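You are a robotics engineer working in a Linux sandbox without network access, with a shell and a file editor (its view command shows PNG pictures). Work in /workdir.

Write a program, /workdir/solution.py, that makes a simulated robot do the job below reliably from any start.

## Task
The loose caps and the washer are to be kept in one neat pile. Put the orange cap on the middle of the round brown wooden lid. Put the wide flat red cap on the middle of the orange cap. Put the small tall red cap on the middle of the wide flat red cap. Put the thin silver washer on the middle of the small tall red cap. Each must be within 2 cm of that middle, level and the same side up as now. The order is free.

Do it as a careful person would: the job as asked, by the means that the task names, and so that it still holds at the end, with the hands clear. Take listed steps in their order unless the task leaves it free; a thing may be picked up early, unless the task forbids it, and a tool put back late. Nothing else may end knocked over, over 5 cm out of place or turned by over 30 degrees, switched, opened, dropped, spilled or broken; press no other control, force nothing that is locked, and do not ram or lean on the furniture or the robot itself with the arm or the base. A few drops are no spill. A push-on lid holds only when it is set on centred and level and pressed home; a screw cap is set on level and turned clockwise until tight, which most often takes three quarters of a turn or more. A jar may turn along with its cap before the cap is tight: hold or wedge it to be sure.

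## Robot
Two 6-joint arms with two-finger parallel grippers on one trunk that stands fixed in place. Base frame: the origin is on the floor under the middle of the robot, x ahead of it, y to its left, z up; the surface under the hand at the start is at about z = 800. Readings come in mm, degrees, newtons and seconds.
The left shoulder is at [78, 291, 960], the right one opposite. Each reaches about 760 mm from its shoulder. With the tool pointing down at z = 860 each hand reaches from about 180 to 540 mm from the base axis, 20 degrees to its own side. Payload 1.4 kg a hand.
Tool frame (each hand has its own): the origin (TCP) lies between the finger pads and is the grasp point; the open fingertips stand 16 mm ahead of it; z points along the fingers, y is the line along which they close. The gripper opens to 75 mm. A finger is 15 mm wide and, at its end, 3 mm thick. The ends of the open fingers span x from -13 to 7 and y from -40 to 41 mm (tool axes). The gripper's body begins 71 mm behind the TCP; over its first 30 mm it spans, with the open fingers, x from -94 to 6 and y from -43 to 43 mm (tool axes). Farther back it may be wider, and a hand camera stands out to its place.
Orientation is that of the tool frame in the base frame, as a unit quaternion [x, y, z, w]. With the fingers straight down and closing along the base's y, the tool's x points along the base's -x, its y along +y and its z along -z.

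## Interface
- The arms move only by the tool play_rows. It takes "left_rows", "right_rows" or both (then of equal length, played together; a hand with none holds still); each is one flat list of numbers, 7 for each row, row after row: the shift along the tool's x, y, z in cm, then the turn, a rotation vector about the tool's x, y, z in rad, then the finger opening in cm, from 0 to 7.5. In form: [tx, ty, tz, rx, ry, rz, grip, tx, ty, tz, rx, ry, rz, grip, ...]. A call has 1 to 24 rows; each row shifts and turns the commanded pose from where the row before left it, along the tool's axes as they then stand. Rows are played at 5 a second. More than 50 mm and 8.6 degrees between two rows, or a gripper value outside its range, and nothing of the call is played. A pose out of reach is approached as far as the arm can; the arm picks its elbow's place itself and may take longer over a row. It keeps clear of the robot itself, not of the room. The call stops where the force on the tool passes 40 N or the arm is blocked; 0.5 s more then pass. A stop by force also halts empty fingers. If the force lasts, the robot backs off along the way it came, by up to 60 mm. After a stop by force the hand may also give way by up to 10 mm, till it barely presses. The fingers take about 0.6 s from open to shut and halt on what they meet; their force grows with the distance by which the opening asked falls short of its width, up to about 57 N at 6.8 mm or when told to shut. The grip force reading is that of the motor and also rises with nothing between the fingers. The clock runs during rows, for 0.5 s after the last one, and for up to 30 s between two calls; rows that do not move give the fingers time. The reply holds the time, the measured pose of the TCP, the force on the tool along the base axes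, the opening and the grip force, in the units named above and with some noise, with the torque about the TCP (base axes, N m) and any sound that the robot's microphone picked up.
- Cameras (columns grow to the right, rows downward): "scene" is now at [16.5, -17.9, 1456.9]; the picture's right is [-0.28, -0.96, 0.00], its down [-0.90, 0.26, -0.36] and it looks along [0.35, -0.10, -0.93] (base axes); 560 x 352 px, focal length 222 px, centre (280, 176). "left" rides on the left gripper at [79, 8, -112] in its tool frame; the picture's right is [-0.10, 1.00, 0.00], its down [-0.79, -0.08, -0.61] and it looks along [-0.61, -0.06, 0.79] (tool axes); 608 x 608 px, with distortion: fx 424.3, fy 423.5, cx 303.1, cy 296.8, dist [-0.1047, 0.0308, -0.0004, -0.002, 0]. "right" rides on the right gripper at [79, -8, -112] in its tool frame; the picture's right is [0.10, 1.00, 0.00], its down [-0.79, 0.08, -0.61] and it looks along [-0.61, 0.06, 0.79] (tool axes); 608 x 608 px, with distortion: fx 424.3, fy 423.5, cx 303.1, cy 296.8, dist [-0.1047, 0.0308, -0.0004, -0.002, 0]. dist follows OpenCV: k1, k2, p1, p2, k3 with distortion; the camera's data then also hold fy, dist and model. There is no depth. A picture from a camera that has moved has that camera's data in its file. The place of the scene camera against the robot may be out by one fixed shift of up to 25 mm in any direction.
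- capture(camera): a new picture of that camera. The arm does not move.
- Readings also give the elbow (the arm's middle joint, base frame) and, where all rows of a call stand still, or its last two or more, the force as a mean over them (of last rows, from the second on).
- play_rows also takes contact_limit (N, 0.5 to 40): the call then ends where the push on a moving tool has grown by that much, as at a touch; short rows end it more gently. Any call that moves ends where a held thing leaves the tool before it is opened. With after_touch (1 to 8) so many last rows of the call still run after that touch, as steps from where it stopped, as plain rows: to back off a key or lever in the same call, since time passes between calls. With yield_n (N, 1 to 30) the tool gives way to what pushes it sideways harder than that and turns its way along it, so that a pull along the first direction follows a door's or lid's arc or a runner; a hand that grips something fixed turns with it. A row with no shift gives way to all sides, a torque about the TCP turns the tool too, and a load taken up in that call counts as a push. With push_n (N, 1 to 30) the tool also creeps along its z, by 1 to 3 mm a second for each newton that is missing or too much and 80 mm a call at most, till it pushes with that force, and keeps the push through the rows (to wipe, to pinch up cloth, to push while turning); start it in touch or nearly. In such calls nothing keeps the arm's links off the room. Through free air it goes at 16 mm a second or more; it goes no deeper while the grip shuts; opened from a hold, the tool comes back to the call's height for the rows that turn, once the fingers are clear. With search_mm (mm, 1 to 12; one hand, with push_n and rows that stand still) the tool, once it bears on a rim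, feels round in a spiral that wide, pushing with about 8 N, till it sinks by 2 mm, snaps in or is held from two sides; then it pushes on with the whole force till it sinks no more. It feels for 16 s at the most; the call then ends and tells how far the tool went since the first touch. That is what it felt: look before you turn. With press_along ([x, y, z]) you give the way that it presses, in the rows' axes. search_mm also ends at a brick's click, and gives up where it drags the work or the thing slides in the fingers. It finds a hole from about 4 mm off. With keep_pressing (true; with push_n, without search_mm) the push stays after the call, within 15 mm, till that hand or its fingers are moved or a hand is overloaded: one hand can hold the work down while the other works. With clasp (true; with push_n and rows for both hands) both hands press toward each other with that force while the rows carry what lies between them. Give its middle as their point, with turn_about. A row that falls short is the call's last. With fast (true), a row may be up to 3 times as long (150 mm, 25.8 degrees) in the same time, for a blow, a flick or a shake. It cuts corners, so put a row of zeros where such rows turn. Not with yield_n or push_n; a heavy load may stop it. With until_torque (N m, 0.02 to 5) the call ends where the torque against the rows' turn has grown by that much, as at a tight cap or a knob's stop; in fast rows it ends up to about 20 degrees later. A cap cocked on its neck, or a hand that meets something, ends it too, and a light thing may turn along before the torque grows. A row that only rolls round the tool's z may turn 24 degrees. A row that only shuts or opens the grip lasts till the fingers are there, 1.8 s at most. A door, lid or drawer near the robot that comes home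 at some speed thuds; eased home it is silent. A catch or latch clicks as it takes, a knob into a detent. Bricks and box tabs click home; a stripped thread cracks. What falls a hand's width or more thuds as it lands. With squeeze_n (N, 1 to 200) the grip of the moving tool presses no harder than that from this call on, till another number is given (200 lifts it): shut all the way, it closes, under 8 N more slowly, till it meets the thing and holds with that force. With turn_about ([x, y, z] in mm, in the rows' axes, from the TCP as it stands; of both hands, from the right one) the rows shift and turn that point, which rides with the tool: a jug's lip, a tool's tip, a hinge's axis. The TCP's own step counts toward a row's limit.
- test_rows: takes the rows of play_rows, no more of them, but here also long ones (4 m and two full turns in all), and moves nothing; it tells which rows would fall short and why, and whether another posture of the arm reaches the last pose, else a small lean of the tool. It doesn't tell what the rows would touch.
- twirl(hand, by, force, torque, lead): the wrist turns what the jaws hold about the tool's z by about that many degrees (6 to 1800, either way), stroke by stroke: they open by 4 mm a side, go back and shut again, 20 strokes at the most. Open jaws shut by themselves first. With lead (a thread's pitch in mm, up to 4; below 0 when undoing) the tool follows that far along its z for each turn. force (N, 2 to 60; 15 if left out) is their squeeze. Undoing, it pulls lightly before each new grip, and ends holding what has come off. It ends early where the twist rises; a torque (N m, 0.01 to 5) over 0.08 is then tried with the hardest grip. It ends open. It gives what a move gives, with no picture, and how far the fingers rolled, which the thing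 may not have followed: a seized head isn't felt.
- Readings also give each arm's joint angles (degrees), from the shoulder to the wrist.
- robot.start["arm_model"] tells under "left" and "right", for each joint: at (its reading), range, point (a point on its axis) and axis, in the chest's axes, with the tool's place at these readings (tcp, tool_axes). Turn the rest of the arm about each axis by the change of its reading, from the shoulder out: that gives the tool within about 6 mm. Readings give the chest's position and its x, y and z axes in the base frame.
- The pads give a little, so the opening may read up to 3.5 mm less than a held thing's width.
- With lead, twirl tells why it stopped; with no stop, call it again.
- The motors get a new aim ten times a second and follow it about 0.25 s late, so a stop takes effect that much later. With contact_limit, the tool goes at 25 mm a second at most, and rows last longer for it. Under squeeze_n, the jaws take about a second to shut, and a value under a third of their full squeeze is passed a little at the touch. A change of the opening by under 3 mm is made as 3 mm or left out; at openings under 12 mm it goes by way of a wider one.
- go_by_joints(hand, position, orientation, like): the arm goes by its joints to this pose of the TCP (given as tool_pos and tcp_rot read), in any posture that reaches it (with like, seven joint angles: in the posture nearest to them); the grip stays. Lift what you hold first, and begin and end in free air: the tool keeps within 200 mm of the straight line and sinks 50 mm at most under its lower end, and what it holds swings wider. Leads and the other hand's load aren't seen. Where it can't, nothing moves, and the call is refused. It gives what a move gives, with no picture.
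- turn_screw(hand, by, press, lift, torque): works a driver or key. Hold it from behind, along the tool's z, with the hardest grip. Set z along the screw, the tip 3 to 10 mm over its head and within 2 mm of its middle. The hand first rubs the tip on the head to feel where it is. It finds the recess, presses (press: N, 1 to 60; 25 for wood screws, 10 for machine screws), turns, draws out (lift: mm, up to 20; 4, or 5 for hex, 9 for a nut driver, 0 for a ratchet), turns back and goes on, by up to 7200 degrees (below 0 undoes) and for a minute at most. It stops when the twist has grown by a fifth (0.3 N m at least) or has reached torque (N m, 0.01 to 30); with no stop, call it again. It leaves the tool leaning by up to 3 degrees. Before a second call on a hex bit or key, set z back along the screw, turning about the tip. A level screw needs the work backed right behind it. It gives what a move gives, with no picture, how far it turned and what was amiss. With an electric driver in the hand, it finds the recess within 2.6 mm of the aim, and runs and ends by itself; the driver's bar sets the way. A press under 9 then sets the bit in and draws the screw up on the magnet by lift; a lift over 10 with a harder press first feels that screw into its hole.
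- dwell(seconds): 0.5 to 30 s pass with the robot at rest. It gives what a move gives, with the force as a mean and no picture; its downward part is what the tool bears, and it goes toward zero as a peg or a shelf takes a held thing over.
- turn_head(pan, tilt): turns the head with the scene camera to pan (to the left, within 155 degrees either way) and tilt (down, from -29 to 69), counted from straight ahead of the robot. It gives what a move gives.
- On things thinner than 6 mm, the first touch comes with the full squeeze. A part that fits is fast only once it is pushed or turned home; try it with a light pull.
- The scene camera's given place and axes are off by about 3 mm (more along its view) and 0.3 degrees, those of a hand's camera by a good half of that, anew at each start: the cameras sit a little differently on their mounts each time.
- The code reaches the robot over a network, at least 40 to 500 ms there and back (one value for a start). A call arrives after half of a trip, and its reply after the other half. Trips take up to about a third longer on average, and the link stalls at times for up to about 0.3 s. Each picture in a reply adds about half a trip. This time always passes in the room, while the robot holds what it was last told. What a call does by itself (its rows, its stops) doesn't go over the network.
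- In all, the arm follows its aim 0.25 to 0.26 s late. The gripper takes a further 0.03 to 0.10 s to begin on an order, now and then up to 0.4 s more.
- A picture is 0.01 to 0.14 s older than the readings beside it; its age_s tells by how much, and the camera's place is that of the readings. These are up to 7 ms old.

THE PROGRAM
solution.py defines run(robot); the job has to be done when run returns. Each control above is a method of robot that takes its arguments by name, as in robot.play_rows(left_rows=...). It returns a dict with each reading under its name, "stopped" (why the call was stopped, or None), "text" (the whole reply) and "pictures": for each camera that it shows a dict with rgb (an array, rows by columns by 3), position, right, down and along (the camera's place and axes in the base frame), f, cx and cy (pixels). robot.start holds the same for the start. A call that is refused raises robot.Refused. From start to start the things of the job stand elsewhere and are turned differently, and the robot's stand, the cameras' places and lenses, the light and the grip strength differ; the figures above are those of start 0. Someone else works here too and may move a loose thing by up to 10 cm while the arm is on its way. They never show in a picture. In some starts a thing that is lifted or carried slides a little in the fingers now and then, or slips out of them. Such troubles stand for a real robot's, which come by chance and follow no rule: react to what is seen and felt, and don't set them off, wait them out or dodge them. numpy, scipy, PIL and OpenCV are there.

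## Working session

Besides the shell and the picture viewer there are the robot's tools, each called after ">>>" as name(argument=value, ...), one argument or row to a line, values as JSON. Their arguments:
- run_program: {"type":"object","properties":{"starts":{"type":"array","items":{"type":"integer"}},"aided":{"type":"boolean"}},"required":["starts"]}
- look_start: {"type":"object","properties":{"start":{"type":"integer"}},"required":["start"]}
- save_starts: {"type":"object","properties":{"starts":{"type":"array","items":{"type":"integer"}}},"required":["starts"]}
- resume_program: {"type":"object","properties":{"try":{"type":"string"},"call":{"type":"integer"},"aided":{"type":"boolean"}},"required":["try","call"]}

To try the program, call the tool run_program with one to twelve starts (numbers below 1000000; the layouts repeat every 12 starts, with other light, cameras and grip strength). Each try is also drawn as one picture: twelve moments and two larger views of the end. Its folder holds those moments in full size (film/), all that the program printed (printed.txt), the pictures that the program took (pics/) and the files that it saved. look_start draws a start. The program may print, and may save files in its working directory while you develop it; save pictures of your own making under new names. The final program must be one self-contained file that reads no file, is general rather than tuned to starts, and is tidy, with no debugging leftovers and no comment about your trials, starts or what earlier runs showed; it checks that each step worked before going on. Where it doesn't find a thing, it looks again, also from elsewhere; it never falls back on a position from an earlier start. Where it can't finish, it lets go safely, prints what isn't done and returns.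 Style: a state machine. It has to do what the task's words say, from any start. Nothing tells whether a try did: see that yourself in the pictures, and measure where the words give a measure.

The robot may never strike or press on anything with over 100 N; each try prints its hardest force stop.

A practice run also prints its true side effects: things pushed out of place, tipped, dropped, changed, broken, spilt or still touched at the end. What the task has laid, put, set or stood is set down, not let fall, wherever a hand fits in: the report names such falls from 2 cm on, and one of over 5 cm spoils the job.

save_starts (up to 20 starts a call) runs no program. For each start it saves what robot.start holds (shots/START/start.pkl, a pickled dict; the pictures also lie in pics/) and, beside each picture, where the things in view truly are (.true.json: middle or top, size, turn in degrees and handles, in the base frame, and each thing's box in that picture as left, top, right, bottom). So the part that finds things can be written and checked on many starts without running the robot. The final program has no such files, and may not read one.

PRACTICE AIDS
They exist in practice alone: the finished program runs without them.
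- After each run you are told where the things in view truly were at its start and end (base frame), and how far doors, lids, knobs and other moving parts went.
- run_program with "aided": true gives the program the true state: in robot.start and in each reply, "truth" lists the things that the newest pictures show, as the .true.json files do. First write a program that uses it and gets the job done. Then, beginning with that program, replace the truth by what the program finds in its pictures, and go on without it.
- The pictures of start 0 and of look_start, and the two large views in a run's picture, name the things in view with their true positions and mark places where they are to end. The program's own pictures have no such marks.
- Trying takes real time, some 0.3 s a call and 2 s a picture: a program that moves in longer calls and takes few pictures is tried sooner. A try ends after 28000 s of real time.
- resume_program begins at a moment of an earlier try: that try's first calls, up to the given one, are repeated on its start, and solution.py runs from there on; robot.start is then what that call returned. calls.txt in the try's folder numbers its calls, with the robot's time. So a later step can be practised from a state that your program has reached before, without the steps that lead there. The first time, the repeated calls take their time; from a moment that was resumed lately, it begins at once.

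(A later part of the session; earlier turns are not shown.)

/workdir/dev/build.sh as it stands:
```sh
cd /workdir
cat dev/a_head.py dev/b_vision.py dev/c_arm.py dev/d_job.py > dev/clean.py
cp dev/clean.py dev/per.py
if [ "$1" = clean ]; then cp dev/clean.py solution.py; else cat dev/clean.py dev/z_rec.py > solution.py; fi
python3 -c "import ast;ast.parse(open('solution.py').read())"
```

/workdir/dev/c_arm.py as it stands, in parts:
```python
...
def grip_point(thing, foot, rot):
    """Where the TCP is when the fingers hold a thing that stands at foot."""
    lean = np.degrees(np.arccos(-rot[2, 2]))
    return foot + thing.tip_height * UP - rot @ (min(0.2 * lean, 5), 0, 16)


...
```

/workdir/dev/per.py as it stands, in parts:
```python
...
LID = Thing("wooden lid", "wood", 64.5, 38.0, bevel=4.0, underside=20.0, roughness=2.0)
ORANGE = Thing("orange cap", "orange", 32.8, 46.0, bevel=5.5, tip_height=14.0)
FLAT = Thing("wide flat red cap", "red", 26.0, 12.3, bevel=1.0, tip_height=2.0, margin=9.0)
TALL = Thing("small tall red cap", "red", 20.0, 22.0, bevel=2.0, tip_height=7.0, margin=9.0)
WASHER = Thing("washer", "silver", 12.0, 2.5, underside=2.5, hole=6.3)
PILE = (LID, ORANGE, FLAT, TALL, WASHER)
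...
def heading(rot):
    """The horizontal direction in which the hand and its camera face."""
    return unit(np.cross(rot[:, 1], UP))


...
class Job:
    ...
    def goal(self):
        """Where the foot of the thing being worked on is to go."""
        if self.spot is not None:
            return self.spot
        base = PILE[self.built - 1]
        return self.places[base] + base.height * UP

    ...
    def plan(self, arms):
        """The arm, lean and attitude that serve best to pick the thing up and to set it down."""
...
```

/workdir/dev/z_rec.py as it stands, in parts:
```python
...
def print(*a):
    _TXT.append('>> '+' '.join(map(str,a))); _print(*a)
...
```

```bash
cd /workdir; sed -i 's/np.degrees(np.arccos(-rot\[2, 2\]))/np.degrees(np.arccos(min(-rot[2, 2], 1)))/' dev/c_arm.py; sh dev/build.sh; cat dev/common.py dev/t5.py; ls shots/0 shots/0/pics; cat shots/0/pics/*scene.true.json | head -c 2500
```

```text
import numpy as np, cv2, pickle, json
from scipy.spatial.transform import Rotation as Rot
def Kd(p):
    K=np.array([[p['f'],0,p['cx']],[0,p.get('fy',p['f']),p['cy']],[0,0,1.]])
    return K,np.array(p.get('dist',np.zeros(5)),float)
def camR(p):
    R=np.array([p['right'],p['down'],p['along']],float).T
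    u,_,v=np.linalg.svd(R); return u@v
def rays(p,uv):
    K,d=Kd(p)
    x=cv2.undistortPointsIter(np.asarray(uv,float).reshape(-1,1,2),K,d,None,None,(3,30,1e-9)).reshape(-1,2)
    return np.c_[x,np.ones(len(x))]
def proj(p,Xc):
    K,d=Kd(p); x=Xc[...,0]/Xc[...,2]; y=Xc[...,1]/Xc[...,2]; r2=x*x+y*y
    k=1+d[0]*r2+d[1]*r2*r2+d[4]*r2**3
    return np.stack([K[0,0]*(x*k+2*d[2]*x*y+d[3]*(r2+2*x*x))+K[0,2],K[1,1]*(y*k+d[2]*(r2+2*y*y)+2*d[3]*x*y)+K[1,2]],-1)
import sys,time,pickle,json; sys.path.insert(0,'dev')
from per import *
np.set_printoptions(suppress=True,linewidth=220)
TH={130:LID,66:ORANGE,53:FLAT,40:TALL,24:WASHER}
def hv(pic,r,h,tilt=np.eye(3),extra=0):
    R=Rotation.from_quat(r[h+'_tcp_rot']).as_matrix(); P=np.array(r[h+'_tool_pos'])
    sh=np.array([79,8*SIDES[h],-112])-R.T@(pic['position']-P)+extra
    return HandView(pic,P,R,tilt,sh,r[h+'_grip_width']).balance()
if __name__=='__main__':
  for st in (1,2,7,10):
    L=pickle.load(open(f'runs/003_start{st}/log.pkl','rb'))
    T={int(o['size'][0]):np.r_[o['centre'][:2],800] for o in L[0]['truth'] if o['name'] in('lid','wooden lid','tin cap','washer')}
    v=View(L[0]['pic']).balance(); t0=time.time()
    for k,t in TH.items():
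        print('scene',k,[((f-T[k])[:2].round(),round(s,2)) for f,s in candidates(v,t,WORK_MIDDLE,WORK_REACH)])
    print(time.time()-t0)
    for h in ('left','right'):
        M=np.array([hv(d['pic'],d['read'],h).mount_error() for d in L if d['cam']==h]); print(h,'mount',np.median(M,0).round(2),M.std(0).round(2))
    for i in range(1,19,3):
        h=L[i]['cam']; k=int(L[i]['tag'][:-1]); V=[hv(L[i+j]['pic'],L[i+j]['read'],h) for j in range(3)]
        o=measure_tilt(V[0],V[2],T[k]); s=f'{h} {k} '
        if o is not None:
            for v in V: v.retilt(turn([*o[0],0]))
            s+=str(np.degrees(o[0]).round(1))
        for v in V:
            c=candidates(v,TH[k],T[k],130)
            if not c: s+=' | none'; continue
            f=fit(v,TH[k],c[0][0],(50,50,8)); s+=f' | {len(c)} {c[0][1]:.2f} {(f.foot-T[k]).round(1)} {f.seen:.2f} {f.agreed:.2f}'
        print(s)
shots/0:
pics
start.pkl

shots/0/pics:
000_left.json
000_left.png
000_left.true.json
000_right.json
000_right.png
000_right.true.json
000_scene.json
000_scene.png
000_scene.true.json
{"time_s": 0.0, "things": [{"name": "lid", "centre": [500.0, -50.0, 823.0], "size": [66.0, 66.0, 46.0], "yaw": -90.0, "tilt": 0, "foot_top_z": [800.0, 845.0], "box": [243, 104, 263, 128]}, {"name": "wooden lid", "centre": [315.0, 65.0, 819.0], "size": [130.0, 130.0, 38.0], "yaw": 80.0, "tilt": 0, "foot_top_z": [800.0, 838.0], "box": [209, 152, 253, 194]}, {"name": "tin cap", "centre": [440.0, 200.0, 806.0], "size": [53.0, 53.0, 12.0], "yaw": -90.0, "tilt": 0, "foot_top_z": [800.0, 812.0], "box": [175, 145, 188, 160]}, {"name": "lid", "centre": [480.0, 90.0, 811.0], "size": [40.0, 40.0, 22.0], "yaw": -90.0, "tilt": 0, "foot_top_z": [800.0, 822.0], "box": [208, 126, 221, 139]}, {"name": "washer", "centre": [342.0, -246.0, 801.0],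 "size": [24.0, 24.0, 3.0], "yaw": 25.0, "tilt": 0, "foot_top_z": [800.0, 803.0], "box": [319, 141, 326, 148]}, {"name": "brake pad", "centre": [538.0, -355.0, 806.0], "size": [144.0, 48.0, 12.0], "yaw": -120.0, "tilt": 0, "foot_top_z": [800.0, 812.0], "box": [318, 85, 352, 100]}, {"name": "screwdriver", "centre": [581.0, -216.0, 810.0], "size": [246.0, 21.0, 24.0], "yaw": 150.0, "tilt": 30, "foot_top_z": [794.0, 827.0]}, {"name": "oily cotton waste", "centre": [639.0, 273.0, 819.0], "corners": [[725.0, 254.0, 815.0], [605.0, 351.0, 815.0], [558.0, 278.0, 815.0], [674.0, 180.0, 814.0]], "top_z": 852.0, "box": [148, 81, 184, 106]}, {"name": "flanged cup", "centre": [711.0, -65.0, 905.0], "size": [128.0, 104.0, 56.0], "yaw": -82.0, "tilt": 7, "foot_top_z": [869.0, 941.0], "box": [220, 31, 251, 62]}, {"name": "valve body", "centre": [711.0, -65.0, 841.0], "size": [96.0, 102.0, 86.0], "yaw": -70.0, "tilt": 7, "foot_top_z": [792.0, 890.0], "box": [223, 50, 258, 83]}]}
```

```bash
cd /workdir; cat > dev/t7.py <<'E'
import sys,time,pickle,json; sys.path.insert(0,'dev')
from per import *
np.set_printoptions(suppress=True,linewidth=220)
TH={130:LID,66:ORANGE,53:FLAT,40:TALL,24:WASHER}
class R: pass
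for st in range(12):
    r=R(); r.start=pickle.load(open(f'shots/{st}/start.pkl','rb'))
    tr=json.load(open(f'shots/{st}/pics/000_scene.true.json'))['things']
    T={TH[int(o['size'][0])]:np.r_[o['centre'][:2],800.] for o in tr if o['name'] in('lid','wooden lid','tin cap','washer')}
    if len(T)<5:
        for c in('left','right'):
            T.update({TH[int(o['size'][0])]:np.r_[o['centre'][:2],800.] for o in json.load(open(f'shots/{st}/pics/000_{c}.true.json'))['things'] if o['name'] in('lid','wooden lid','tin cap','washer')})
    j=Job(r); j.places=dict(T); s=f'{st} lid {T.get(LID)}'
    t0=time.time()
    for i,t in enumerate(PILE[1:],1):
        if t not in T or LID not in T: s+=' | ?'; j.built+=0; continue
        j.thing=t; j.built=i
        p=j.plan(j.arms)
        s+=f' | {T[t][:2]} '+('NONE' if p is None else f'{p[0].side[0]} lean {p[1]} yaw {np.degrees(np.arctan2(*heading(p[2])[1::-1])):.0f}')
        j.places[t]=j.goal()
    print(s,round(time.time()-t0,1))
E
python3 dev/t7.py; python3 dev/t5.py | grep -A5 scene | grep scene
```

```text
0 lid [315.  65. 800.] | [500. -50.] r lean 15 yaw 30 | [440. 200.] l lean 0 yaw -15 | [480.  90.] l lean 5 yaw -27 | [ 342. -246.] r lean 10 yaw 11 2.3
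1 lid [ 302. -151.  800.] | [ 500. -100.] r lean 10 yaw 24 | [440. 150.] l lean 20 yaw -22 | [480.  40.] l lean 25 yaw -32 | [416. -89.] r lean 0 yaw 76 2.2
2 lid [321.  28. 800.] | [550. -50.] r lean 25 yaw 27 | [490. 200.] l lean 0 yaw 2 | [530.  90.] l lean 20 yaw -24 | [ 343. -148.] r lean 10 yaw 28 1.8
3 lid [283.  82. 800.] | [ 500. -100.] r lean 10 yaw 24 | [440. 150.] l lean 0 yaw -22 | [480.  40.] l lean 15 yaw -32 | [ 408. -226.] r lean 10 yaw 12 1.4
4 lid [275.  54. 800.] | [ 500. -100.] r lean 10 yaw 24 | [440. 150.] l lean 0 yaw -22 | [480.  40.] l lean 15 yaw -32 | [ 338. -183.] r lean 10 yaw 23 1.8
5 lid [295.  62. 800.] | [ 500. -150.] r lean 10 yaw 19 | [440. 100.] l lean 0 yaw -28 | [480. -10.] r lean 15 yaw 35 | [ 399. -189.] r lean 10 yaw 18 3.1
6 lid [307. -19. 800.] | [ 500. -150.] r lean 10 yaw 19 | [440. 100.] l lean 5 yaw -28 | [480. -10.] r lean 15 yaw 35 | [ 274. -252.] r lean 5 yaw 13 3.1
7 lid [262. -96. 800.] | [ 500. -150.] r lean 10 yaw 19 | [440. 100.] l lean 10 yaw -28 | [480. -10.] r lean 15 yaw 35 | [ 417. -152.] r lean 0 yaw 23 1.9
8 lid [338. -40. 800.] | [ 500. -150.] r lean 10 yaw 19 | [440. 100.] l lean 5 yaw -28 | [480. -10.] l lean 20 yaw -36 | [ 288. -288.] r lean 5 yaw 3 1.6
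9 lid [345. -74. 800.] | [ 500. -150.] r lean 10 yaw 19 | [440. 100.] l lean 15 yaw -28 | [480. -10.] l lean 20 yaw -36 | [ 258. -219.] r lean 5 yaw 22 1.4
10 lid [326.  50. 800.] | [550. -50.] r lean 25 yaw 27 | [490. 200.] l lean 0 yaw 2 | [530.  90.] l lean 20 yaw -24 | [ 482. -170.] r lean 10 yaw 17 1.4
11 lid [387.  -4. 800.] | [ 550. -100.] r lean 25 yaw 22 | [490. 150.] l lean 10 yaw -19 | [530.  40.] l lean 25 yaw -29 | [ 373. -253.] r lean 10 yaw 9 1.8
scene 130 [(array([10.,  1.]), np.float64(1.0)), (array([325., 562.]), np.float64(0.4))]
scene 66 [(array([10., -2.]), np.float64(0.91))]
scene 53 [(array([13.,  0.]), np.float64(0.89)), (array([  55., -108.]), np.float64(0.58))]
scene 40 [(array([12., -1.]), np.float64(0.85)), (array([-30., 107.]), np.float64(0.53))]
scene 24 [(array([10., -1.]), np.float64(1.0)), (array([172., 505.]), np.float64(0.56)), (array([144., 507.]), np.float64(0.54)), (array([126., -57.]), np.float64(0.53))]
scene 130 [(array([-3.,  2.]), np.float64(1.0)), (array([336., 422.]), np.float64(0.48))]
scene 66 [(array([-1., -1.]), np.float64(0.89))]
scene 53 [(array([2., 1.]), np.float64(0.87)), (array([  44., -110.]), np.float64(0.63))]
scene 40 [(array([1., 0.]), np.float64(0.82)), (array([-44., 114.]), np.float64(0.56))]
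scene 24 [(array([-3., -2.]), np.float64(0.97)), (array([-127.,  362.]), np.float64(0.44)), (array([313., 558.]), np.float64(0.43)), (array([-115.,  340.]), np.float64(0.35))]
scene 130 [(array([-7., 15.]), np.float64(1.0)), (array([371., 477.]), np.float64(0.36)), (array([296., 510.]), np.float64(0.34)), (array([386., 291.]), np.float64(0.34))]
scene 66 [(array([-5., 15.]), np.float64(0.8))]
scene 53 [(array([-5., 17.]), np.float64(0.9)), (array([ 40., -97.]), np.float64(0.51))]
scene 40 [(array([-3., 16.]), np.float64(0.8)), (array([-48., 124.]), np.float64(0.58))]
scene 24 [(array([-5., 14.]), np.float64(0.96)), (array([195., 560.]), np.float64(0.78)), (array([181., 564.]), np.float64(0.7)), (array([177., 332.]), np.float64(0.61))]
scene 130 [(array([ -2., -14.]), np.float64(1.0)), (array([334., 385.]), np.float64(0.38))]
scene 66 [(array([ -1., -16.]), np.float64(0.87))]
scene 53 [(array([  2., -14.]), np.float64(0.87)), (array([  44., -125.]), np.float64(0.62))]
scene 40 [(array([  1., -15.]), np.float64(0.79)), (array([-41.,  90.]), np.float64(0.52))]
scene 24 [(array([  0., -16.]), np.float64(0.98)), (array([-254.,  208.]), np.float64(0.39)), (array([174., 564.]), np.float64(0.35)), (array([-268.,  378.]), np.float64(0.34))]
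```

>>> run_program(
  starts=[0],
  aided=true,
)

```text
start 0: the program ran to its end; ended at 124 s after 96 calls; force stops 0; side effects: none; picture: runs/005_start0/film.png
truly, at the start (base frame, mm): lid middle [500.0, -50.0, 823.0], turned -90.0 degrees; wooden lid middle [315.0, 65.0, 819.0], turned 80.0 degrees; tin cap middle [440.0, 200.0, 806.0], turned -90.0 degrees; lid middle [480.0, 90.0, 811.0], turned -90.0 degrees; washer middle [342.0, -246.0, 801.0], turned 25.0 degrees; brake pad middle [538.0, -355.0, 806.0], turned -120.0 degrees; screwdriver middle [581.0, -216.0, 810.0], turned 150.0 degrees; oily cotton waste middle [639.0, 273.0, 819.0]; flanged cup middle [711.0, -65.0, 905.0], turned -82.0 degrees; valve body middle [711.0, -65.0, 841.0], turned -70.0 degrees
truly, at the end (base frame, mm): lid middle [500.0, -50.0, 823.0], turned -90.0 degrees; wooden lid middle [315.0, 65.0, 819.0], turned 80.0 degrees; tin cap middle [440.0, 200.0, 806.0], turned -90.0 degrees; lid middle [480.0, 90.0, 811.0], turned -90.0 degrees; washer middle [342.0, -246.0, 801.0], turned 25.0 degrees; brake pad middle [538.0, -355.0, 806.0], turned -120.0 degrees; wire brush middle [515.0, -550.0, 820.0], turned -86.0 degrees; degreaser spray trigger middle [527.0, -716.0, 1025.0], turned to -0.0 degrees (shut 0.0, open 20.0); pale cotton waste middle [616.0, 474.0, 825.0]; nut middle [614.0, -565.0, 818.0], turned -50.0 degrees
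truly, parts that move: degreaser spray trigger turns from 0 (shut) to 20 (open) degrees: -0 at the start, -0 to -0 on the way, -0 at the end
orange cap: the fingers met something on the way down
orange cap: the fingers met something on the way down
orange cap: the fingers met something on the way down
orange cap: the fingers met something on the way down
orange cap: the fingers met something on the way down
orange cap: the fingers met something on the way down
orange cap: the fingers met something on the way down
orange cap: the fingers met something on the way down
Not done: the orange cap is not on the wooden lid.
Not done: the wide flat red cap is not on the orange cap.
Not done: the small tall red cap is not on the wide flat red cap.
Not done: the washer is not on the small tall red cap.
```

```bash
cd /workdir; head -120 runs/005_start0/trace.txt | cut -c1-260; ls runs/005_start0 runs/005_start0/pics | head -30
```

```text
  #1 t3.3 l n13 [249.1, 430.6, 998.7] w 75.1 gf 0.2 Fz -3.9 
      err [-0.9  0.6 -1.3] [-0.1  0.5 -0.1] 
  #2 t7.0 r n15 [249.9, -430.3, 999.3] w 75.1 gf 0.2 Fz -1.4 
      err [-0.1 -0.3 -0.7] [-0.   0.5  0.3] 
  #3 turn_head {'pan': 0, 'tilt': 60}
  #4 capture {'camera': 'scene'}
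== SURVEY -> APPROACH [orange cap]
    plan right lean 15 yaw 29.1
  #5 t14.3 r n18 [461.1, -118.1, 960.7] w 75.1 gf 0.0 Fz -2.0 
      err [ 1.3 -0.2  3.5] [ 0.  -0.5 -0.6] 
  #6 capture {'camera': 'right'}
    fit orange [501.4 -39.6 800.7] d [1.4 0.4 0.7] 0.97 0.97
  #7 t16.4 r n5 [488.1, -48.6, 908.4] w 75.1 gf 0.1 Fz -1.5 
      err [ 0.9 -1.1  0.4] [ 0.  -0.2  0.3] 
  #8 capture {'camera': 'right'}
    tilt True [-3.6 -1.5  0. ] mount [1.  0.9 2.3]
    fit orange [500.7 -47.8 797.4] d [ 4.3  2.8 -3.3] 1.00 1.00
    plan right lean 15 yaw 29.8
== APPROACH -> GRASP [orange cap]
  #9 t18.9 r n4 [499.5, -49.3, 869.1] w 75.1 gf 0.1 Fz 1.3 
      err [-0.1 -0.8 -0.5] [-0.3  0.6  0.2] 
  #10 capture {'camera': 'right'}
    fit orange [501.5 -49.6 798.8] d [0.8 1.2 1.4] 1.00 1.00
  #11 t20.4 r n9 [500.2, -48.4, 869.2] w 75.1 gf 0.1 Fz 1.3 ['stopped in row 2 (right hand): the force on the tool changed by as much as was asked; the commanded pose now l']
      err [-0.2  1.8 40.1] [-0.2  0.2  0.1] TOUCH
>> orange cap: the fingers met something on the way down
  #12 t22.2 r n5 [498.4, -48.9, 910.4] w 75.1 gf 0.1 Fz -4.0 
      err [-1.8 -0.5  1.2] [ 0.1 -0.1  0.2] 
== RECOVER -> APPROACH [orange cap]
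    plan right lean 15 yaw 29.6
  #13 t24.1 r n4 [467.7, -108.8, 950.3] w 75.1 gf 0.0 Fz 2.3 
      err [-2.1 -1.  -5.8] [-0.4  0.9 -0.5] 
  #14 capture {'camera': 'right'}
    fit orange [504.3 -50.1 797.8] d [ 3.9  3.5 -2.2] 1.00 1.00
  #15 t26.1 r n4 [492.4, -55.9, 911.5] w 75.1 gf 0.1 Fz -3.3 
      err [2.2 2.2 6.4] [ 0.8 -0.9  0.3] 
  #16 capture {'camera': 'right'}
    tilt True [-3.7 -1.2 -0.2] mount [1.  0.8 2.3]
    fit orange [501.  -47.6 798.3] d [1.7 1.5 0.4] 1.00 1.00
    plan right lean 15 yaw 29.8
== APPROACH -> GRASP [orange cap]
  #17 t28.4 r n4 [498.5, -50.1, 868.0] w 75.1 gf 0.0 Fz -0.4 
      err [-1.4 -1.9 -2.5] [-0.3  0.6 -0.2] 
  #18 t29.4 r n1 [501.3, -47.5, 869.5] w 75.1 gf 0.1 Fz 0.6 
      err [ 1.4  0.7 -1. ] [ 0.  -0.3 -0. ] 
  #19 t30.3 r n1 [497.6, -49.4, 868.5] w 75.1 gf 0.1 Fz -2.0 
      err [-2.3 -1.2 -2. ] [-0.4  0.7  0.2] 
  #20 t31.2 r n1 [501.0, -47.4, 869.6] w 75.1 gf 0.1 Fz 0.8 
      err [ 1.1  0.8 -0.9] [ 0.1 -0.1 -0.2] 
  #21 capture {'camera': 'right'}
    fit orange [500.4 -47.4 799.8] d [2.4 0.1 1.5] 1.00 1.00
  #22 t32.6 r n1 [498.8, -48.6, 871.3] w 75.1 gf 0.1 Fz 0.3 
      err [-0.6 -0.6 -0.7] [-0.2  0.1 -0.1] 
  #23 t33.6 r n1 [498.9, -49.1, 871.8] w 75.1 gf 0.1 Fz -2.3 
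      err [-0.5 -1.1 -0.2] [ 0.1 -0.  -0. ] 
  #24 t34.6 r n1 [499.6, -46.4, 875.9] w 75.1 gf 0.0 Fz -0.1 
      err [0.2 1.6 3.9] [ 0.2 -0.5  0.2] 
  #25 t35.5 r n1 [500.2, -48.6, 874.2] w 75.1 gf 0.1 Fz -1.2 
      err [ 0.8 -0.6  2.2] [ 0.1 -0.  -0.1] 
  #26 capture {'camera': 'right'}
    fit orange [501.2 -49.3 798.7] d [ 3.8  1.1 -1. ] 1.00 1.00
  #27 t37.0 r n10 [499.3, -48.4, 872.4] w 75.1 gf 0.0 Fz -1.8 ['stopped in row 1 (right hand): the force on the tool changed by as much as was asked; the commanded pose now l']
      err [-0.9  1.5 43.4] [-0.1  0.3 -0. ] TOUCH
>> orange cap: the fingers met something on the way down
  #28 t38.7 r n5 [500.8, -48.9, 915.6] w 75.1 gf 0.0 Fz -2.9 
      err [ 1.5 -0.5  3.2] [ 0.   0.  -0.1] 
== RECOVER -> APPROACH [orange cap]
    plan right lean 15 yaw 29.6
  #29 t40.6 r n4 [467.4, -106.0, 950.5] w 75.1 gf 0.0 Fz 0.6 
      err [-2.2  1.5 -5.5] [-0.4  0.6  0.2] 
  #30 capture {'camera': 'right'}
    fit orange [504.1 -50.1 798.1] d [ 3.8  3.2 -1.9] 1.00 1.00
  #31 t42.5 r n4 [492.4, -58.2, 913.6] w 75.1 gf 0.1 Fz -2.9 
      err [ 2.4 -0.1  8.3] [ 0.6 -0.8  0.4] 
  #32 capture {'camera': 'right'}
    tilt True [-4.  -0.8 -0.2] mount [1.  0.8 2.3]
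    fit orange [500.  -48.1 798.1] d [0.9 1.  0. ] 1.00 1.00
    plan right lean 15 yaw 29.8
== APPROACH -> GRASP [orange cap]
  #33 t45.3 r n4 [498.3, -49.9, 869.3] w 75.1 gf 0.1 Fz 0.9 
      err [-0.6 -1.2 -1. ] [ 0.  -0.1 -0.3] 
  #34 t46.4 r n1 [499.1, -49.4, 869.9] w 75.1 gf 0.0 Fz -2.4 
      err [ 0.2 -0.7 -0.4] [-0.2  0.4 -0. ] 
  #35 capture {'camera': 'right'}
    fit orange [499.6 -47.8 798.9] d [2.6 0.3 0.8] 1.00 1.00
  #36 t48.2 r n9 [498.3, -49.2, 870.2] w 75.1 gf 0.1 Fz -1.3 ['stopped in row 2 (right hand): the force on the tool changed by as much as was asked; the commanded pose now l']
      err [-0.2 -0.8 41. ] [-0.5  0.7  0. ] TOUCH
>> orange cap: the fingers met something on the way down
  #37 t49.9 r n5 [498.6, -49.7, 911.8] w 75.1 gf 0.0 Fz 0.6 
      err [ 0.3 -0.5  1.6] [ 0.1 -0.3  0. ] 
== RECOVER -> APPROACH [orange cap]
    plan right lean 15 yaw 29.9
  #38 t52.1 r n4 [466.2, -105.0, 951.5] w 75.1 gf 0.1 Fz 1.9 
      err [-2.   1.1 -4.7] [-0.8  1.1 -0. ] 
  #39 capture {'camera': 'right'}
    fit orange [502.8 -50.7 797.4] d [ 4.2  4.1 -2.6] 1.00 1.00
  #40 t54.1 r n4 [492.1, -58.4, 912.1] w 75.1 gf 0.1 Fz -0.8 
      err [3.4 0.4 7.4] [ 0.7 -1.2  0.4] 
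  #41 capture {'camera': 'right'}
    tilt True [-4.  -1.  -0.3] mount [1.  0.8 2.3]
    fit orange [500.4 -47.7 798.2] d [2.6 2.  0.7] 1.00 1.00
    plan right lean 15 yaw 29.8
== APPROACH -> GRASP [orange cap]
  #42 t56.5 r n4 [498.7, -49.1, 870.4] w 75.1 gf 0.1 Fz 0.7 
      err [-0.6 -0.8 -0. ] [ 0.   0.1 -0.3] 
  #43 capture {'camera': 'right'}
    fit orange [500.  -47.7 798.8] d [ 2.6 -0.   0.6] 1.00 1.00
  #44 t58.1 r n9 [499.0, -49.2, 868.3] w 75.1 gf 0.1 Fz -0.3 ['stopped in row 1 (right hand): the force on the tool changed by as much as was asked; the commanded pose now l']
      err [ 0.1 -0.9 39.2] [-0.1  0.3 -0.3] TOUCH
>> orange cap: the fingers met something on the way down
  #45 t59.9 r n5 [499.6, -49.3, 912.5] w 75.1 gf 0.0 Fz -1.1 
      err [ 0.6 -0.1  4.2] [ 0.4 -0.7  0.1] 
== RECOVER -> APPROACH [orange cap]
    plan right lean 15 yaw 29.8
  #46 t62.0 r n4 [466.2, -106.7, 949.8] w 75.1 gf 0.1 Fz 2.7 
      err [-2.4 -0.6 -6.3] [-0.7  1.4 -0.3] 
  #47 capture {'camera': 'right'}
    fit orange [503.3 -50.6 797.4] d [ 4.3  1.1 -2.6] 1.00 1.00
  #48 t64.0 r n4 [491.7, -58.4, 912.4] w 75.1 gf 0.1 Fz 0.0 
      err [2.5 0.3 7.7] [ 0.5 -1.2  0.1] 
runs/005_start0:
calls.txt
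film
film.png
log.pkl
pics
printed.txt
solution.py
trace.txt

runs/005_start0/pics:
000_left.json
000_left.png
000_right.json
000_right.png
000_scene.json
000_scene.png
005_scene.json
005_scene.png
008_right.json
008_right.png
010_right.json
010_right.png
012_right.json
012_right.png
017_right.json
017_right.png
020_right.json
020_right.png
026_right.json
```

```bash
cd /workdir; python3 - <<'E'
import pickle,numpy as np
L=pickle.load(open('runs/005_start0/log.pkl','rb'))
for i in (9,10,11,27,36,44):
    n,k,o=L[i]; print(i,n,{a:(np.round(np.reshape(b,(-1,7)),3).tolist()[:3] if 'rows' in a else b) for a,b in k.items()}); print(o['text'][:1500]); print()
print(L[10][2].get('truth'))
E
grep -n "TOUCH\|stopped" runs/005_start0/trace.txt | cut -c1-120; grep -n contact_limit runs/004_start2/calls.txt | head -5 | cut -c1-400; cat runs/004_start2/solution.py | head -120
```

```text
9 play_rows {'right_rows': [[0.165, -0.364, 0.936, -0.016, 0.003, 0.002, 7.5], [0.021, -0.218, 1.411, -0.024, -0.003, 0.002, 7.5], [0.023, -0.246, 1.405, -0.024, -0.003, 0.004, 7.5]]}
t: 18.9
left_tool_pos: [249.5, 431.9, 999.4]
left_tcp_rot: [-0.215, 0.968, 0.029, 0.124]
left_contact_force: [-1.2, -2.0, -2.3]
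left_torque: [0.0, 0.04, 0.02]
left_grip_width: 75.1
left_grip_force: 0.1
left_joint angles: [-34.7, -12.7, 0.0, 110.6, 67.6, 87.7, -9.4]
left_elbow: [29.0, 277.8, 1218.0]
right_tool_pos: [499.5, -49.3, 869.1]
right_tcp_rot: [-0.252, 0.958, 0.066, 0.117]
right_contact_force: [2.2, 2.5, 1.3]
right_torque: [-0.08, 0.06, -0.05]
right_grip_width: 75.1
right_grip_force: 0.1
right_joint angles: [28.4, 54.3, 0.0, 49.8, 61.0, 85.9, -0.5]
right_elbow: [266.2, -188.2, 1114.0]
right joints allow a turn about the tool's z of: [120.0, -120.0]
chest position: [0.2, -0.0, 959.9]
chest axes: [[1.0, 0.0, 0.0], [0.0, 1.0, 0.0], [0.0, 0.0, 1.0]]
head pan, tilt: [0.1, 60.1]

10 capture {'camera': 'right'}
taken

11 play_rows {'right_rows': [[0.003, -0.028, 0.196, 0.0, -0.006, 0.0, 7.5], [0.05, -0.035, 0.298, 0.0, -0.004, 0.0, 7.5], [0.096, -0.042, 0.392, 0.0, -0.002, 0.001, 7.5]], 'contact_limit': 3.5}
t: 20.4
left_tool_pos: [249.3, 431.7, 999.4]
left_tcp_rot: [-0.214, 0.969, 0.029, 0.124]
left_contact_force: [0.4, -0.8, 0.3]
left_torque: [0.0, 0.0, 0.02]
left_grip_width: 75.1
left_grip_force: 0.1
left_joint angles: [-34.6, -12.7, 0.0, 110.6, 67.7, 87.8, -9.4]
left_elbow: [29.0, 277.8, 1218.0]
right_tool_pos: [500.2, -48.4, 869.2]
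right_tcp_rot: [-0.251, 0.958, 0.066, 0.12]
right_contact_force: [4.3, 2.4, 1.3]
right_torque: [-0.02, 0.01, 0.02]
right_grip_width: 75.1
right_grip_force: 0.1
right_joint angles: [28.5, 54.3, 0.0, 49.9, 60.6, 85.9, -0.5]
right_elbow: [266.2, -188.2, 1114.0]
right joints allow a turn about the tool's z of: [120.0, -120.0]
chest position: [0.2, -0.0, 959.9]
chest axes: [[1.0, 0.0, 0.0], [0.0, 1.0, 0.0], [0.0, 0.0, 1.0]]
head pan, tilt: [0.1, 60.1]
stopped in row 2 (right hand): the force on the tool changed by as much as was asked; the commanded pose now lies on the row's line, as far along as the tool got

27 play_rows {'right_rows': [[0.138, -0.079, 0.638, 0.0, -0.002, -0.001, 7.5], [0.131, -0.064, 0.43, 0.0, 0.0, -0.001, 7.5], [0.131, -0.064, 0.43, 0.0, 0.0, -0.001, 7.5]], 'contact_limit': 3.5}
t: 37.0
left_tool_pos: [249.3, 431.7, 999.4]
left_tcp_rot: [-0.214, 0.969, 0.029, 0.124]
left_contact_force: [0.9, 0.0, 0.5]
left_torque: [-0.01, -0.01, 0.01]
left_grip_width: 75.1
left_grip_force: 0.1
left_joint angles: [-34.6, -12.7, 0.0, 110.6, 67.7, 87.8, -9.4]
left_elbow: [29.0, 277.8, 1218.0]
right_tool_pos: [499.3, -48.4, 872.4]
right_tcp_rot: [-0.25, 0.958, 0.067, 0.121]
right_contact_force: [-3.2, -1.9, -1.8]
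right_torque: [0.0, -0.04, -0.01]
right_grip_width: 75.1
right_grip_force: 0.0
right_joint angles: [28.5, 53.7, 0.0, 50.3, 60.7, 86.0, -0.2]
right_elbow: [265.1, -188.9, 1116.0]
right joints allow a turn about the tool's z of: [120.0, -120.0]
chest position: [0.2, -0.0, 959.9]
chest axes: [[1.0, 0.0, 0.0], [0.0, 1.0, 0.0], [0.0, 0.0, 1.0]]
head pan, tilt: [0.1, 60.1]
stopped in row 1 (right hand): the force on the tool changed by as much as was asked; the commanded pose now lies on the row's line, as far along as the tool got

36 play_rows {'right_rows': [[0.291, -0.032, 0.682, 0.0, 0.001, 0.001, 7.5], [0.128, -0.016, 0.439, 0.0, -0.001, 0.0, 7.5], [0.17, -0.022, 0.518, 0.0, 0.001, 0.001, 7.5]], 'contact_limit': 3.5}
t: 48.2
left_tool_pos: [249.3, 431.7, 999.3]
left_tcp_rot: [-0.214, 0.969, 0.029, 0.124]
left_contact_force: [0.0, 0.1, -0.3]
left_torque: [-0.01, -0.01, 0.02]
left_grip_width: 75.1
left_grip_force: 0.0
left_joint angles: [-34.6, -12.7, 0.0, 110.6, 67.7, 87.8, -9.4]
left_elbow: [29.0, 277.8, 1218.0]
right_tool_pos: [498.3, -49.2, 870.2]
right_tcp_rot: [-0.251, 0.958, 0.067, 0.121]
right_contact_force: [-6.0, -3.4, -1.3]
right_torque: [0.05, 0.0, 0.03]
right_grip_width: 75.1
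right_grip_force: 0.1
right_joint angles: [28.4, 53.3, 0.0, 51.6, 59.8, 85.9, -0.3]
right_elbow: [264.0, -189.7, 1118.0]
right joints allow a turn about the tool's z of: [120.0, -120.0]
chest position: [0.2, -0.0, 959.9]
chest axes: [[1.0, 0.0, 0.0], [0.0, 1.0, 0.0], [0.0, 0.0, 1.0]]
head pan, tilt: [0.1, 60.1]
stopped in row 2 (right hand): the force on the tool changed by as much as was asked; the commanded pose now lies on the row's line, as far along as the tool got

44 play_rows {'right_rows': [[0.594, -0.047, 0.725, -0.0, 0.015, -0.0, 7.5], [0.123, -0.027, 0.442, -0.0, -0.0, -0.001, 7.5], [0.123, -0.027, 0.442, -0.0, -0.0, -0.001, 7.5]], 'contact_limit': 3.5}
t: 58.1
left_tool_pos: [249.2, 431.7, 999.3]
left_tcp_rot: [-0.215, 0.968, 0.029, 0.124]
left_contact_force: [0.7, 0.1, 0.5]
left_torque: [0.01, -0.04, 0.01]
left_grip_width: 75.1
left_grip_force: 0.0
left_joint angles: [-34.6, -12.7, 0.0, 110.6, 67.7, 87.8, -9.4]
left_elbow: [29.0, 277.8, 1218.0]
right_tool_pos: [499.0, -49.2, 868.3]
right_tcp_rot: [-0.248, 0.958, 0.069, 0.124]
right_contact_force: [0.5, 0.0, -0.3]
right_torque: [0.03, 0.0, 0.0]
right_grip_width: 75.1
right_grip_force: 0.1
right_joint angles: [28.4, 52.9, 0.0, 52.7, 58.6, 85.8, -0.1]
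right_elbow: [263.0, -190.0, 1118.9]
right joints allow a turn about the tool's z of: [120.0, -120.0]
chest position: [0.2, -0.0, 959.9]
chest axes: [[1.0, 0.0, 0.0], [0.0, 1.0, 0.0], [0.0, 0.0, 1.0]]
head pan, tilt: [0.1, 60.1]
stopped in row 1 (right hand): the force on the tool changed by as much as was asked; the commanded pose now lies on the row's line, as far along as the tool got

[{'name': 'lid', 'centre': [500.0, -50.0, 823.0], 'size': [66.0, 66.0, 46.0], 'yaw': -90.0, 'tilt': 0, 'foot_top_z': [800.0, 845.0]}, {'name': 'wooden lid', 'centre': [315.0, 65.0, 819.0], 'size': [130.0, 130.0, 38.0], 'yaw': 80.0, 'tilt': 0, 'foot_top_z': [800.0, 838.0]}, {'name': 'tin cap', 'centre': [440.0, 200.0, 806.0], 'size': [53.0, 53.0, 12.0], 'yaw': -90.0, 'tilt': 0, 'foot_top_z': [800.0, 812.0]}, {'name': 'lid', 'centre': [480.0, 90.0, 811.0], 'size': [40.0, 40.0, 22.0], 'yaw': -90.0, 'tilt': 0, 'foot_top_z': [800.0, 822.0]}, {'name': 'washer', 'centre': [342.0, -246.0, 801.0], 'size': [24.0, 24.0, 3.0], 'yaw': 25.0, 'tilt': 0, 'foot_top_z': [800.0, 803.0]}, {'name': 'flanged cup', 'centre': [711.0, -65.0, 905.0], 'size': [128.0, 104.0, 56.0], 'yaw': -82.0, 'tilt': 7, 'foot_top_z': [869.0, 941.0]}, {'name': 'valve body', 'centre': [711.0, -65.0, 841.0], 'size': [96.0, 102.0, 86.0], 'yaw': -70.0, 'tilt': 7, 'foot_top_z': [792.0, 890.0]}, {'name': 'screwdriver', 'centre': [581.0, -216.0, 810.0], 'size': [246.0, 21.0, 24.0], 'yaw': 150.0, 'tilt': 30, 'foot_top_z': [794.0, 827.0]}, {'name': 'brake pad', 'centre': [538.0, -355.0, 806.0], 'size': [144.0, 48.0, 12.0], 'yaw': -120.0, 'tilt': 0, 'foot_top_z': [800.0, 812.0]}, {'name': 'brake pad', 'centre': [665.0, -328.0, 806.0], 'size': [144.0, 48.0, 12.0], 'yaw': 173.0, 'tilt': 0, 'foot_top_z': [800.0, 812.0]}, {'name': 'oily cotton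 waste', 'centre': [639.0, 273.0, 819.0], 'corners': [[725.0, 254.0, 815.0], [605.0, 351.0, 815.0], [558.0, 278.0, 815.0], [674.0, 180.0, 814.0]], 'top_z': 852.0}, {'name': 'flake of brake lining', 'centre': [548.0, 395.0, 801.0], 'size': [11.0, 30.0, 3.0], 'yaw': -82.0, 'tilt': 0, 'foot_top_z': [800.0, 803.0]}, {'name': 'sanding block', 'centre': [850.0, 50.0, 813.0], 'size': [95.0, 47.0, 26.0], 'yaw': -90.0, 'tilt': 0, 'foot_top_z': [800.0, 826.0]}, {'name': 'brake pad', 'centre': [672.0, -392.0, 806.0], 'size': [144.0, 48.0, 12.0], 'yaw': -168.0, 'tilt': 0, 'foot_top_z': [800.0, 812.0]}, {'name': 'pale cotton waste', 'centre': [616.0, 474.0, 825.0], 'corners': [[697.0, 497.0, 812.0], [663.0, 548.0, 813.0], [516.0, 497.0, 813.0], [577.0, 395.0, 814.0]], 'top_z': 866.0}, {'name': 'wiping rag', 'centre': [797.0, -342.0, 831.0], 'corners': [[871.0, -466.0, 850.0], [840.0, -251.0, 801.0], [682.0, -262.0, 801.0], [800.0, -446.0, 853.0]], 'top_z': 877.0, 'own_corners': [[682.0, -262.0, 801.0], [744.0, -394.0, 823.0], [871.0, -466.0, 850.0], [840.0, -251.0, 801.0]], 'lies_open': 0.62}]
24:  #11 t20.4 r n9 [500.2, -48.4, 869.2] w 75.1 gf 0.1 Fz 1.3 ['stopped in row 2 (right hand): the force on the tool ch
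25:      err [-0.2  1.8 40.1] [-0.2  0.2  0.1] TOUCH
62:  #27 t37.0 r n10 [499.3, -48.4, 872.4] w 75.1 gf 0.0 Fz -1.8 ['stopped in row 1 (right hand): the force on the tool 
63:      err [-0.9  1.5 43.4] [-0.1  0.3 -0. ] TOUCH
86:  #36 t48.2 r n9 [498.3, -49.2, 870.2] w 75.1 gf 0.1 Fz -1.3 ['stopped in row 2 (right hand): the force on the tool c
87:      err [-0.2 -0.8 41. ] [-0.5  0.7  0. ] TOUCH
108:  #44 t58.1 r n9 [499.0, -49.2, 868.3] w 75.1 gf 0.1 Fz -0.3 ['stopped in row 1 (right hand): the force on the tool 
109:      err [ 0.1 -0.9 39.2] [-0.1  0.3 -0.3] TOUCH
136:  #55 t71.1 r n8 [497.3, -49.5, 865.1] w 75.1 gf 0.0 Fz -0.6 ['stopped in row 2 (right hand): the force on the tool 
137:      err [-2.2 -1.  35.1] [-0.4  0.6  0.2] TOUCH
164:  #66 t84.2 r n8 [499.2, -48.2, 865.4] w 75.1 gf 0.1 Fz 1.5 ['stopped in row 1 (right hand): the force on the tool c
165:      err [-0.3  0.  35.4] [-0.1  0.1  0.2] TOUCH
202:  #82 t101.6 r n9 [499.7, -49.2, 872.0] w 75.1 gf 0.0 Fz -0.3 ['stopped in row 1 (right hand): the force on the tool
203:      err [-0.3  0.4 42.6] [ 0.   0.  -0.1] TOUCH
224:  #90 t111.7 r n9 [500.1, -48.6, 869.6] w 75.1 gf 0.0 Fz 1.1 ['stopped in row 1 (right hand): the force on the tool 
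225:      err [ 1.2 -0.4 40.5] [ 0.1 -0.1 -0.2] TOUCH
import numpy as np
from scipy.spatial.transform import Rotation as Rot
def attitude(yaw, lean):
    return (Rot.from_euler('z',yaw,degrees=True)*Rot.from_euler('y',180-lean,degrees=True)).as_matrix()
class Kinematics:
    def __init__(self, start, side):
        m=start['arm_model'][side]
        chest=np.array(start['chest position']); axes=np.array(start['chest axes']).T
        used=[i for i,a in enumerate(m['axis']) if np.any(a)]
        self.used=used
        self.at=np.radians(m['at'])[used]; self.range=np.radians(m['range'])[used]
        self.points=np.array(m['point'])[used]@axes.T+chest
        a=np.array(m['axis'])[used]@axes.T; self.axes=a/np.linalg.norm(a,axis=1,keepdims=True)
        self.tcp=axes@m['tcp']+chest
        self.rot=Rot.from_matrix(axes@np.array(m['tool_axes']).T).as_matrix()
    def forward(self,q):
        n=len(q); R=np.tile(np.eye(3),(n,1,1)); t=np.zeros((n,3)); A=[];P=[]
        for j,(a,p) in enumerate(zip(self.axes,self.points)):
            A.append(R@a); P.append(R@p+t)
            Rj=Rot.from_rotvec(np.outer(q[:,j]-self.at[j],a)).as_matrix()
            t=t+np.einsum('nij,nj->ni',R,p-Rj@p); R=R@Rj
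        return R@self.tcp+t,R@self.rot,np.stack(A,1),np.stack(P,1)
    def solve(self,pos,rot):
        pos=np.asarray(pos,float); n=len(pos)
        q=np.tile(np.radians([0,35,105,45,90,0.]),(n,1))
        for _ in range(30):
            p,R,A,P=self.forward(q)
            e=np.c_[pos-p,200*Rot.from_matrix(rot@R.transpose(0,2,1)).as_rotvec()]
            J=np.concatenate([np.cross(A,p[:,None]-P),200*A],2)
            dq=np.linalg.solve(J@J.transpose(0,2,1)+100*np.eye(6),J@e[...,None])[...,0]
            q=np.clip(q+dq/np.maximum(1,np.abs(dq).max(1,keepdims=True)/0.4),*self.range.T)
        return q,np.linalg.norm(e,axis=1)
import pickle
LOG=[]
def run(robot):
    s=robot.start; last=dict(s)
    cmd={h:(np.array(s[h+'_tool_pos']),Rot.from_quat(s[h+'_tcp_rot'])) for h in('left','right')}
    def move(targets,g=7.5,step=35,tag='',hold=0,**kw):
        nonlocal last
        plan={}
        for h,(p,R) in targets.items():
            R0=cmd[h][1]; plan[h]=(R0,np.array(p,float)-cmd[h][0],(R0.inv()*Rot.from_matrix(R)).as_rotvec())
        n=int(max(max(1,np.ceil(np.linalg.norm(d)/step),np.ceil(np.linalg.norm(w)/0.12)) for _,d,w in plan.values()))
        rows={}
        for h,(R0,d,w) in plan.items():
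            rows[h+'_rows']=[float(x) for i in range(n) for x in [*(R0*Rot.from_rotvec(w*i/n)).inv().apply(d/n/10),*(w/n),g]]+[0,0,0,0,0,0,g]*hold
        last=robot.play_rows(**rows,**kw)
        for h,(p,R) in targets.items():
            cmd[h]=(np.array(p,float),Rot.from_matrix(R))
            LOG.append(dict(kind='move',tag=tag,h=h,cmd=(np.array(p,float),R),read={k:v for k,v in last.items() if k not in('pictures','truth')}))
            if last['stopped']: cmd[h]=(np.array(last[h+'_tool_pos']),cmd[h][1])
    def cap(c,tag):
        r=robot.capture(camera=c); LOG.append(dict(kind='pic',tag=tag,cam=c,pic=dict(r['pictures'][c]),truth=r['truth'],read={k:v for k,v in last.items() if k not in('pictures','truth')})); return r
    PARK={'left':([250,430,1000],attitude(25,10)),'right':([250,-430,1000],attitude(-25,10))}
    move(PARK)
    rng=np.random.default_rng(0)
    for h,c,lean in (('left',(420,260),15),('right',(300,-330),0)):
        yaw=np.degrees(np.arctan2(c[1]-(300 if h=='left' else -300),c[0]-60)); R=attitude(yaw,lean); p=np.array([*c,880.])
        move({h:(p,R)})
        for i in range(14):
            d=rng.normal(size=3); d*=rng.choice([2,5,12,25])/np.linalg.norm(d)
            move({h:(p+d,R)},tag='rand')
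        move({h:(p,R)},g=4); 
        p[2]=850; move({h:(p,R)},g=4,tag='down'); cap(h,'a')
        for z in range(835,795,-3):
            p[2]=z; move({h:(p,R)},g=4,tag='step')
        cap(h,'touch')
        for lim,step in ((2,5),(4,5),(4,2),(7,5)):
            p[2]=860; move({h:(p,R)},g=4,tag='up')
            p[2]=835; move({h:(p,R)},g=4,tag='down')
            p[2]=790; move({h:(p,R)},g=4,step=step,tag=f'lim{lim}/{step}',contact_limit=lim)
        p[2]=900; move({h:(p,R)},g=4,tag='up')
        move({h:PARK[h]})
    pickle.dump(LOG,open('log.pkl','wb'))
```

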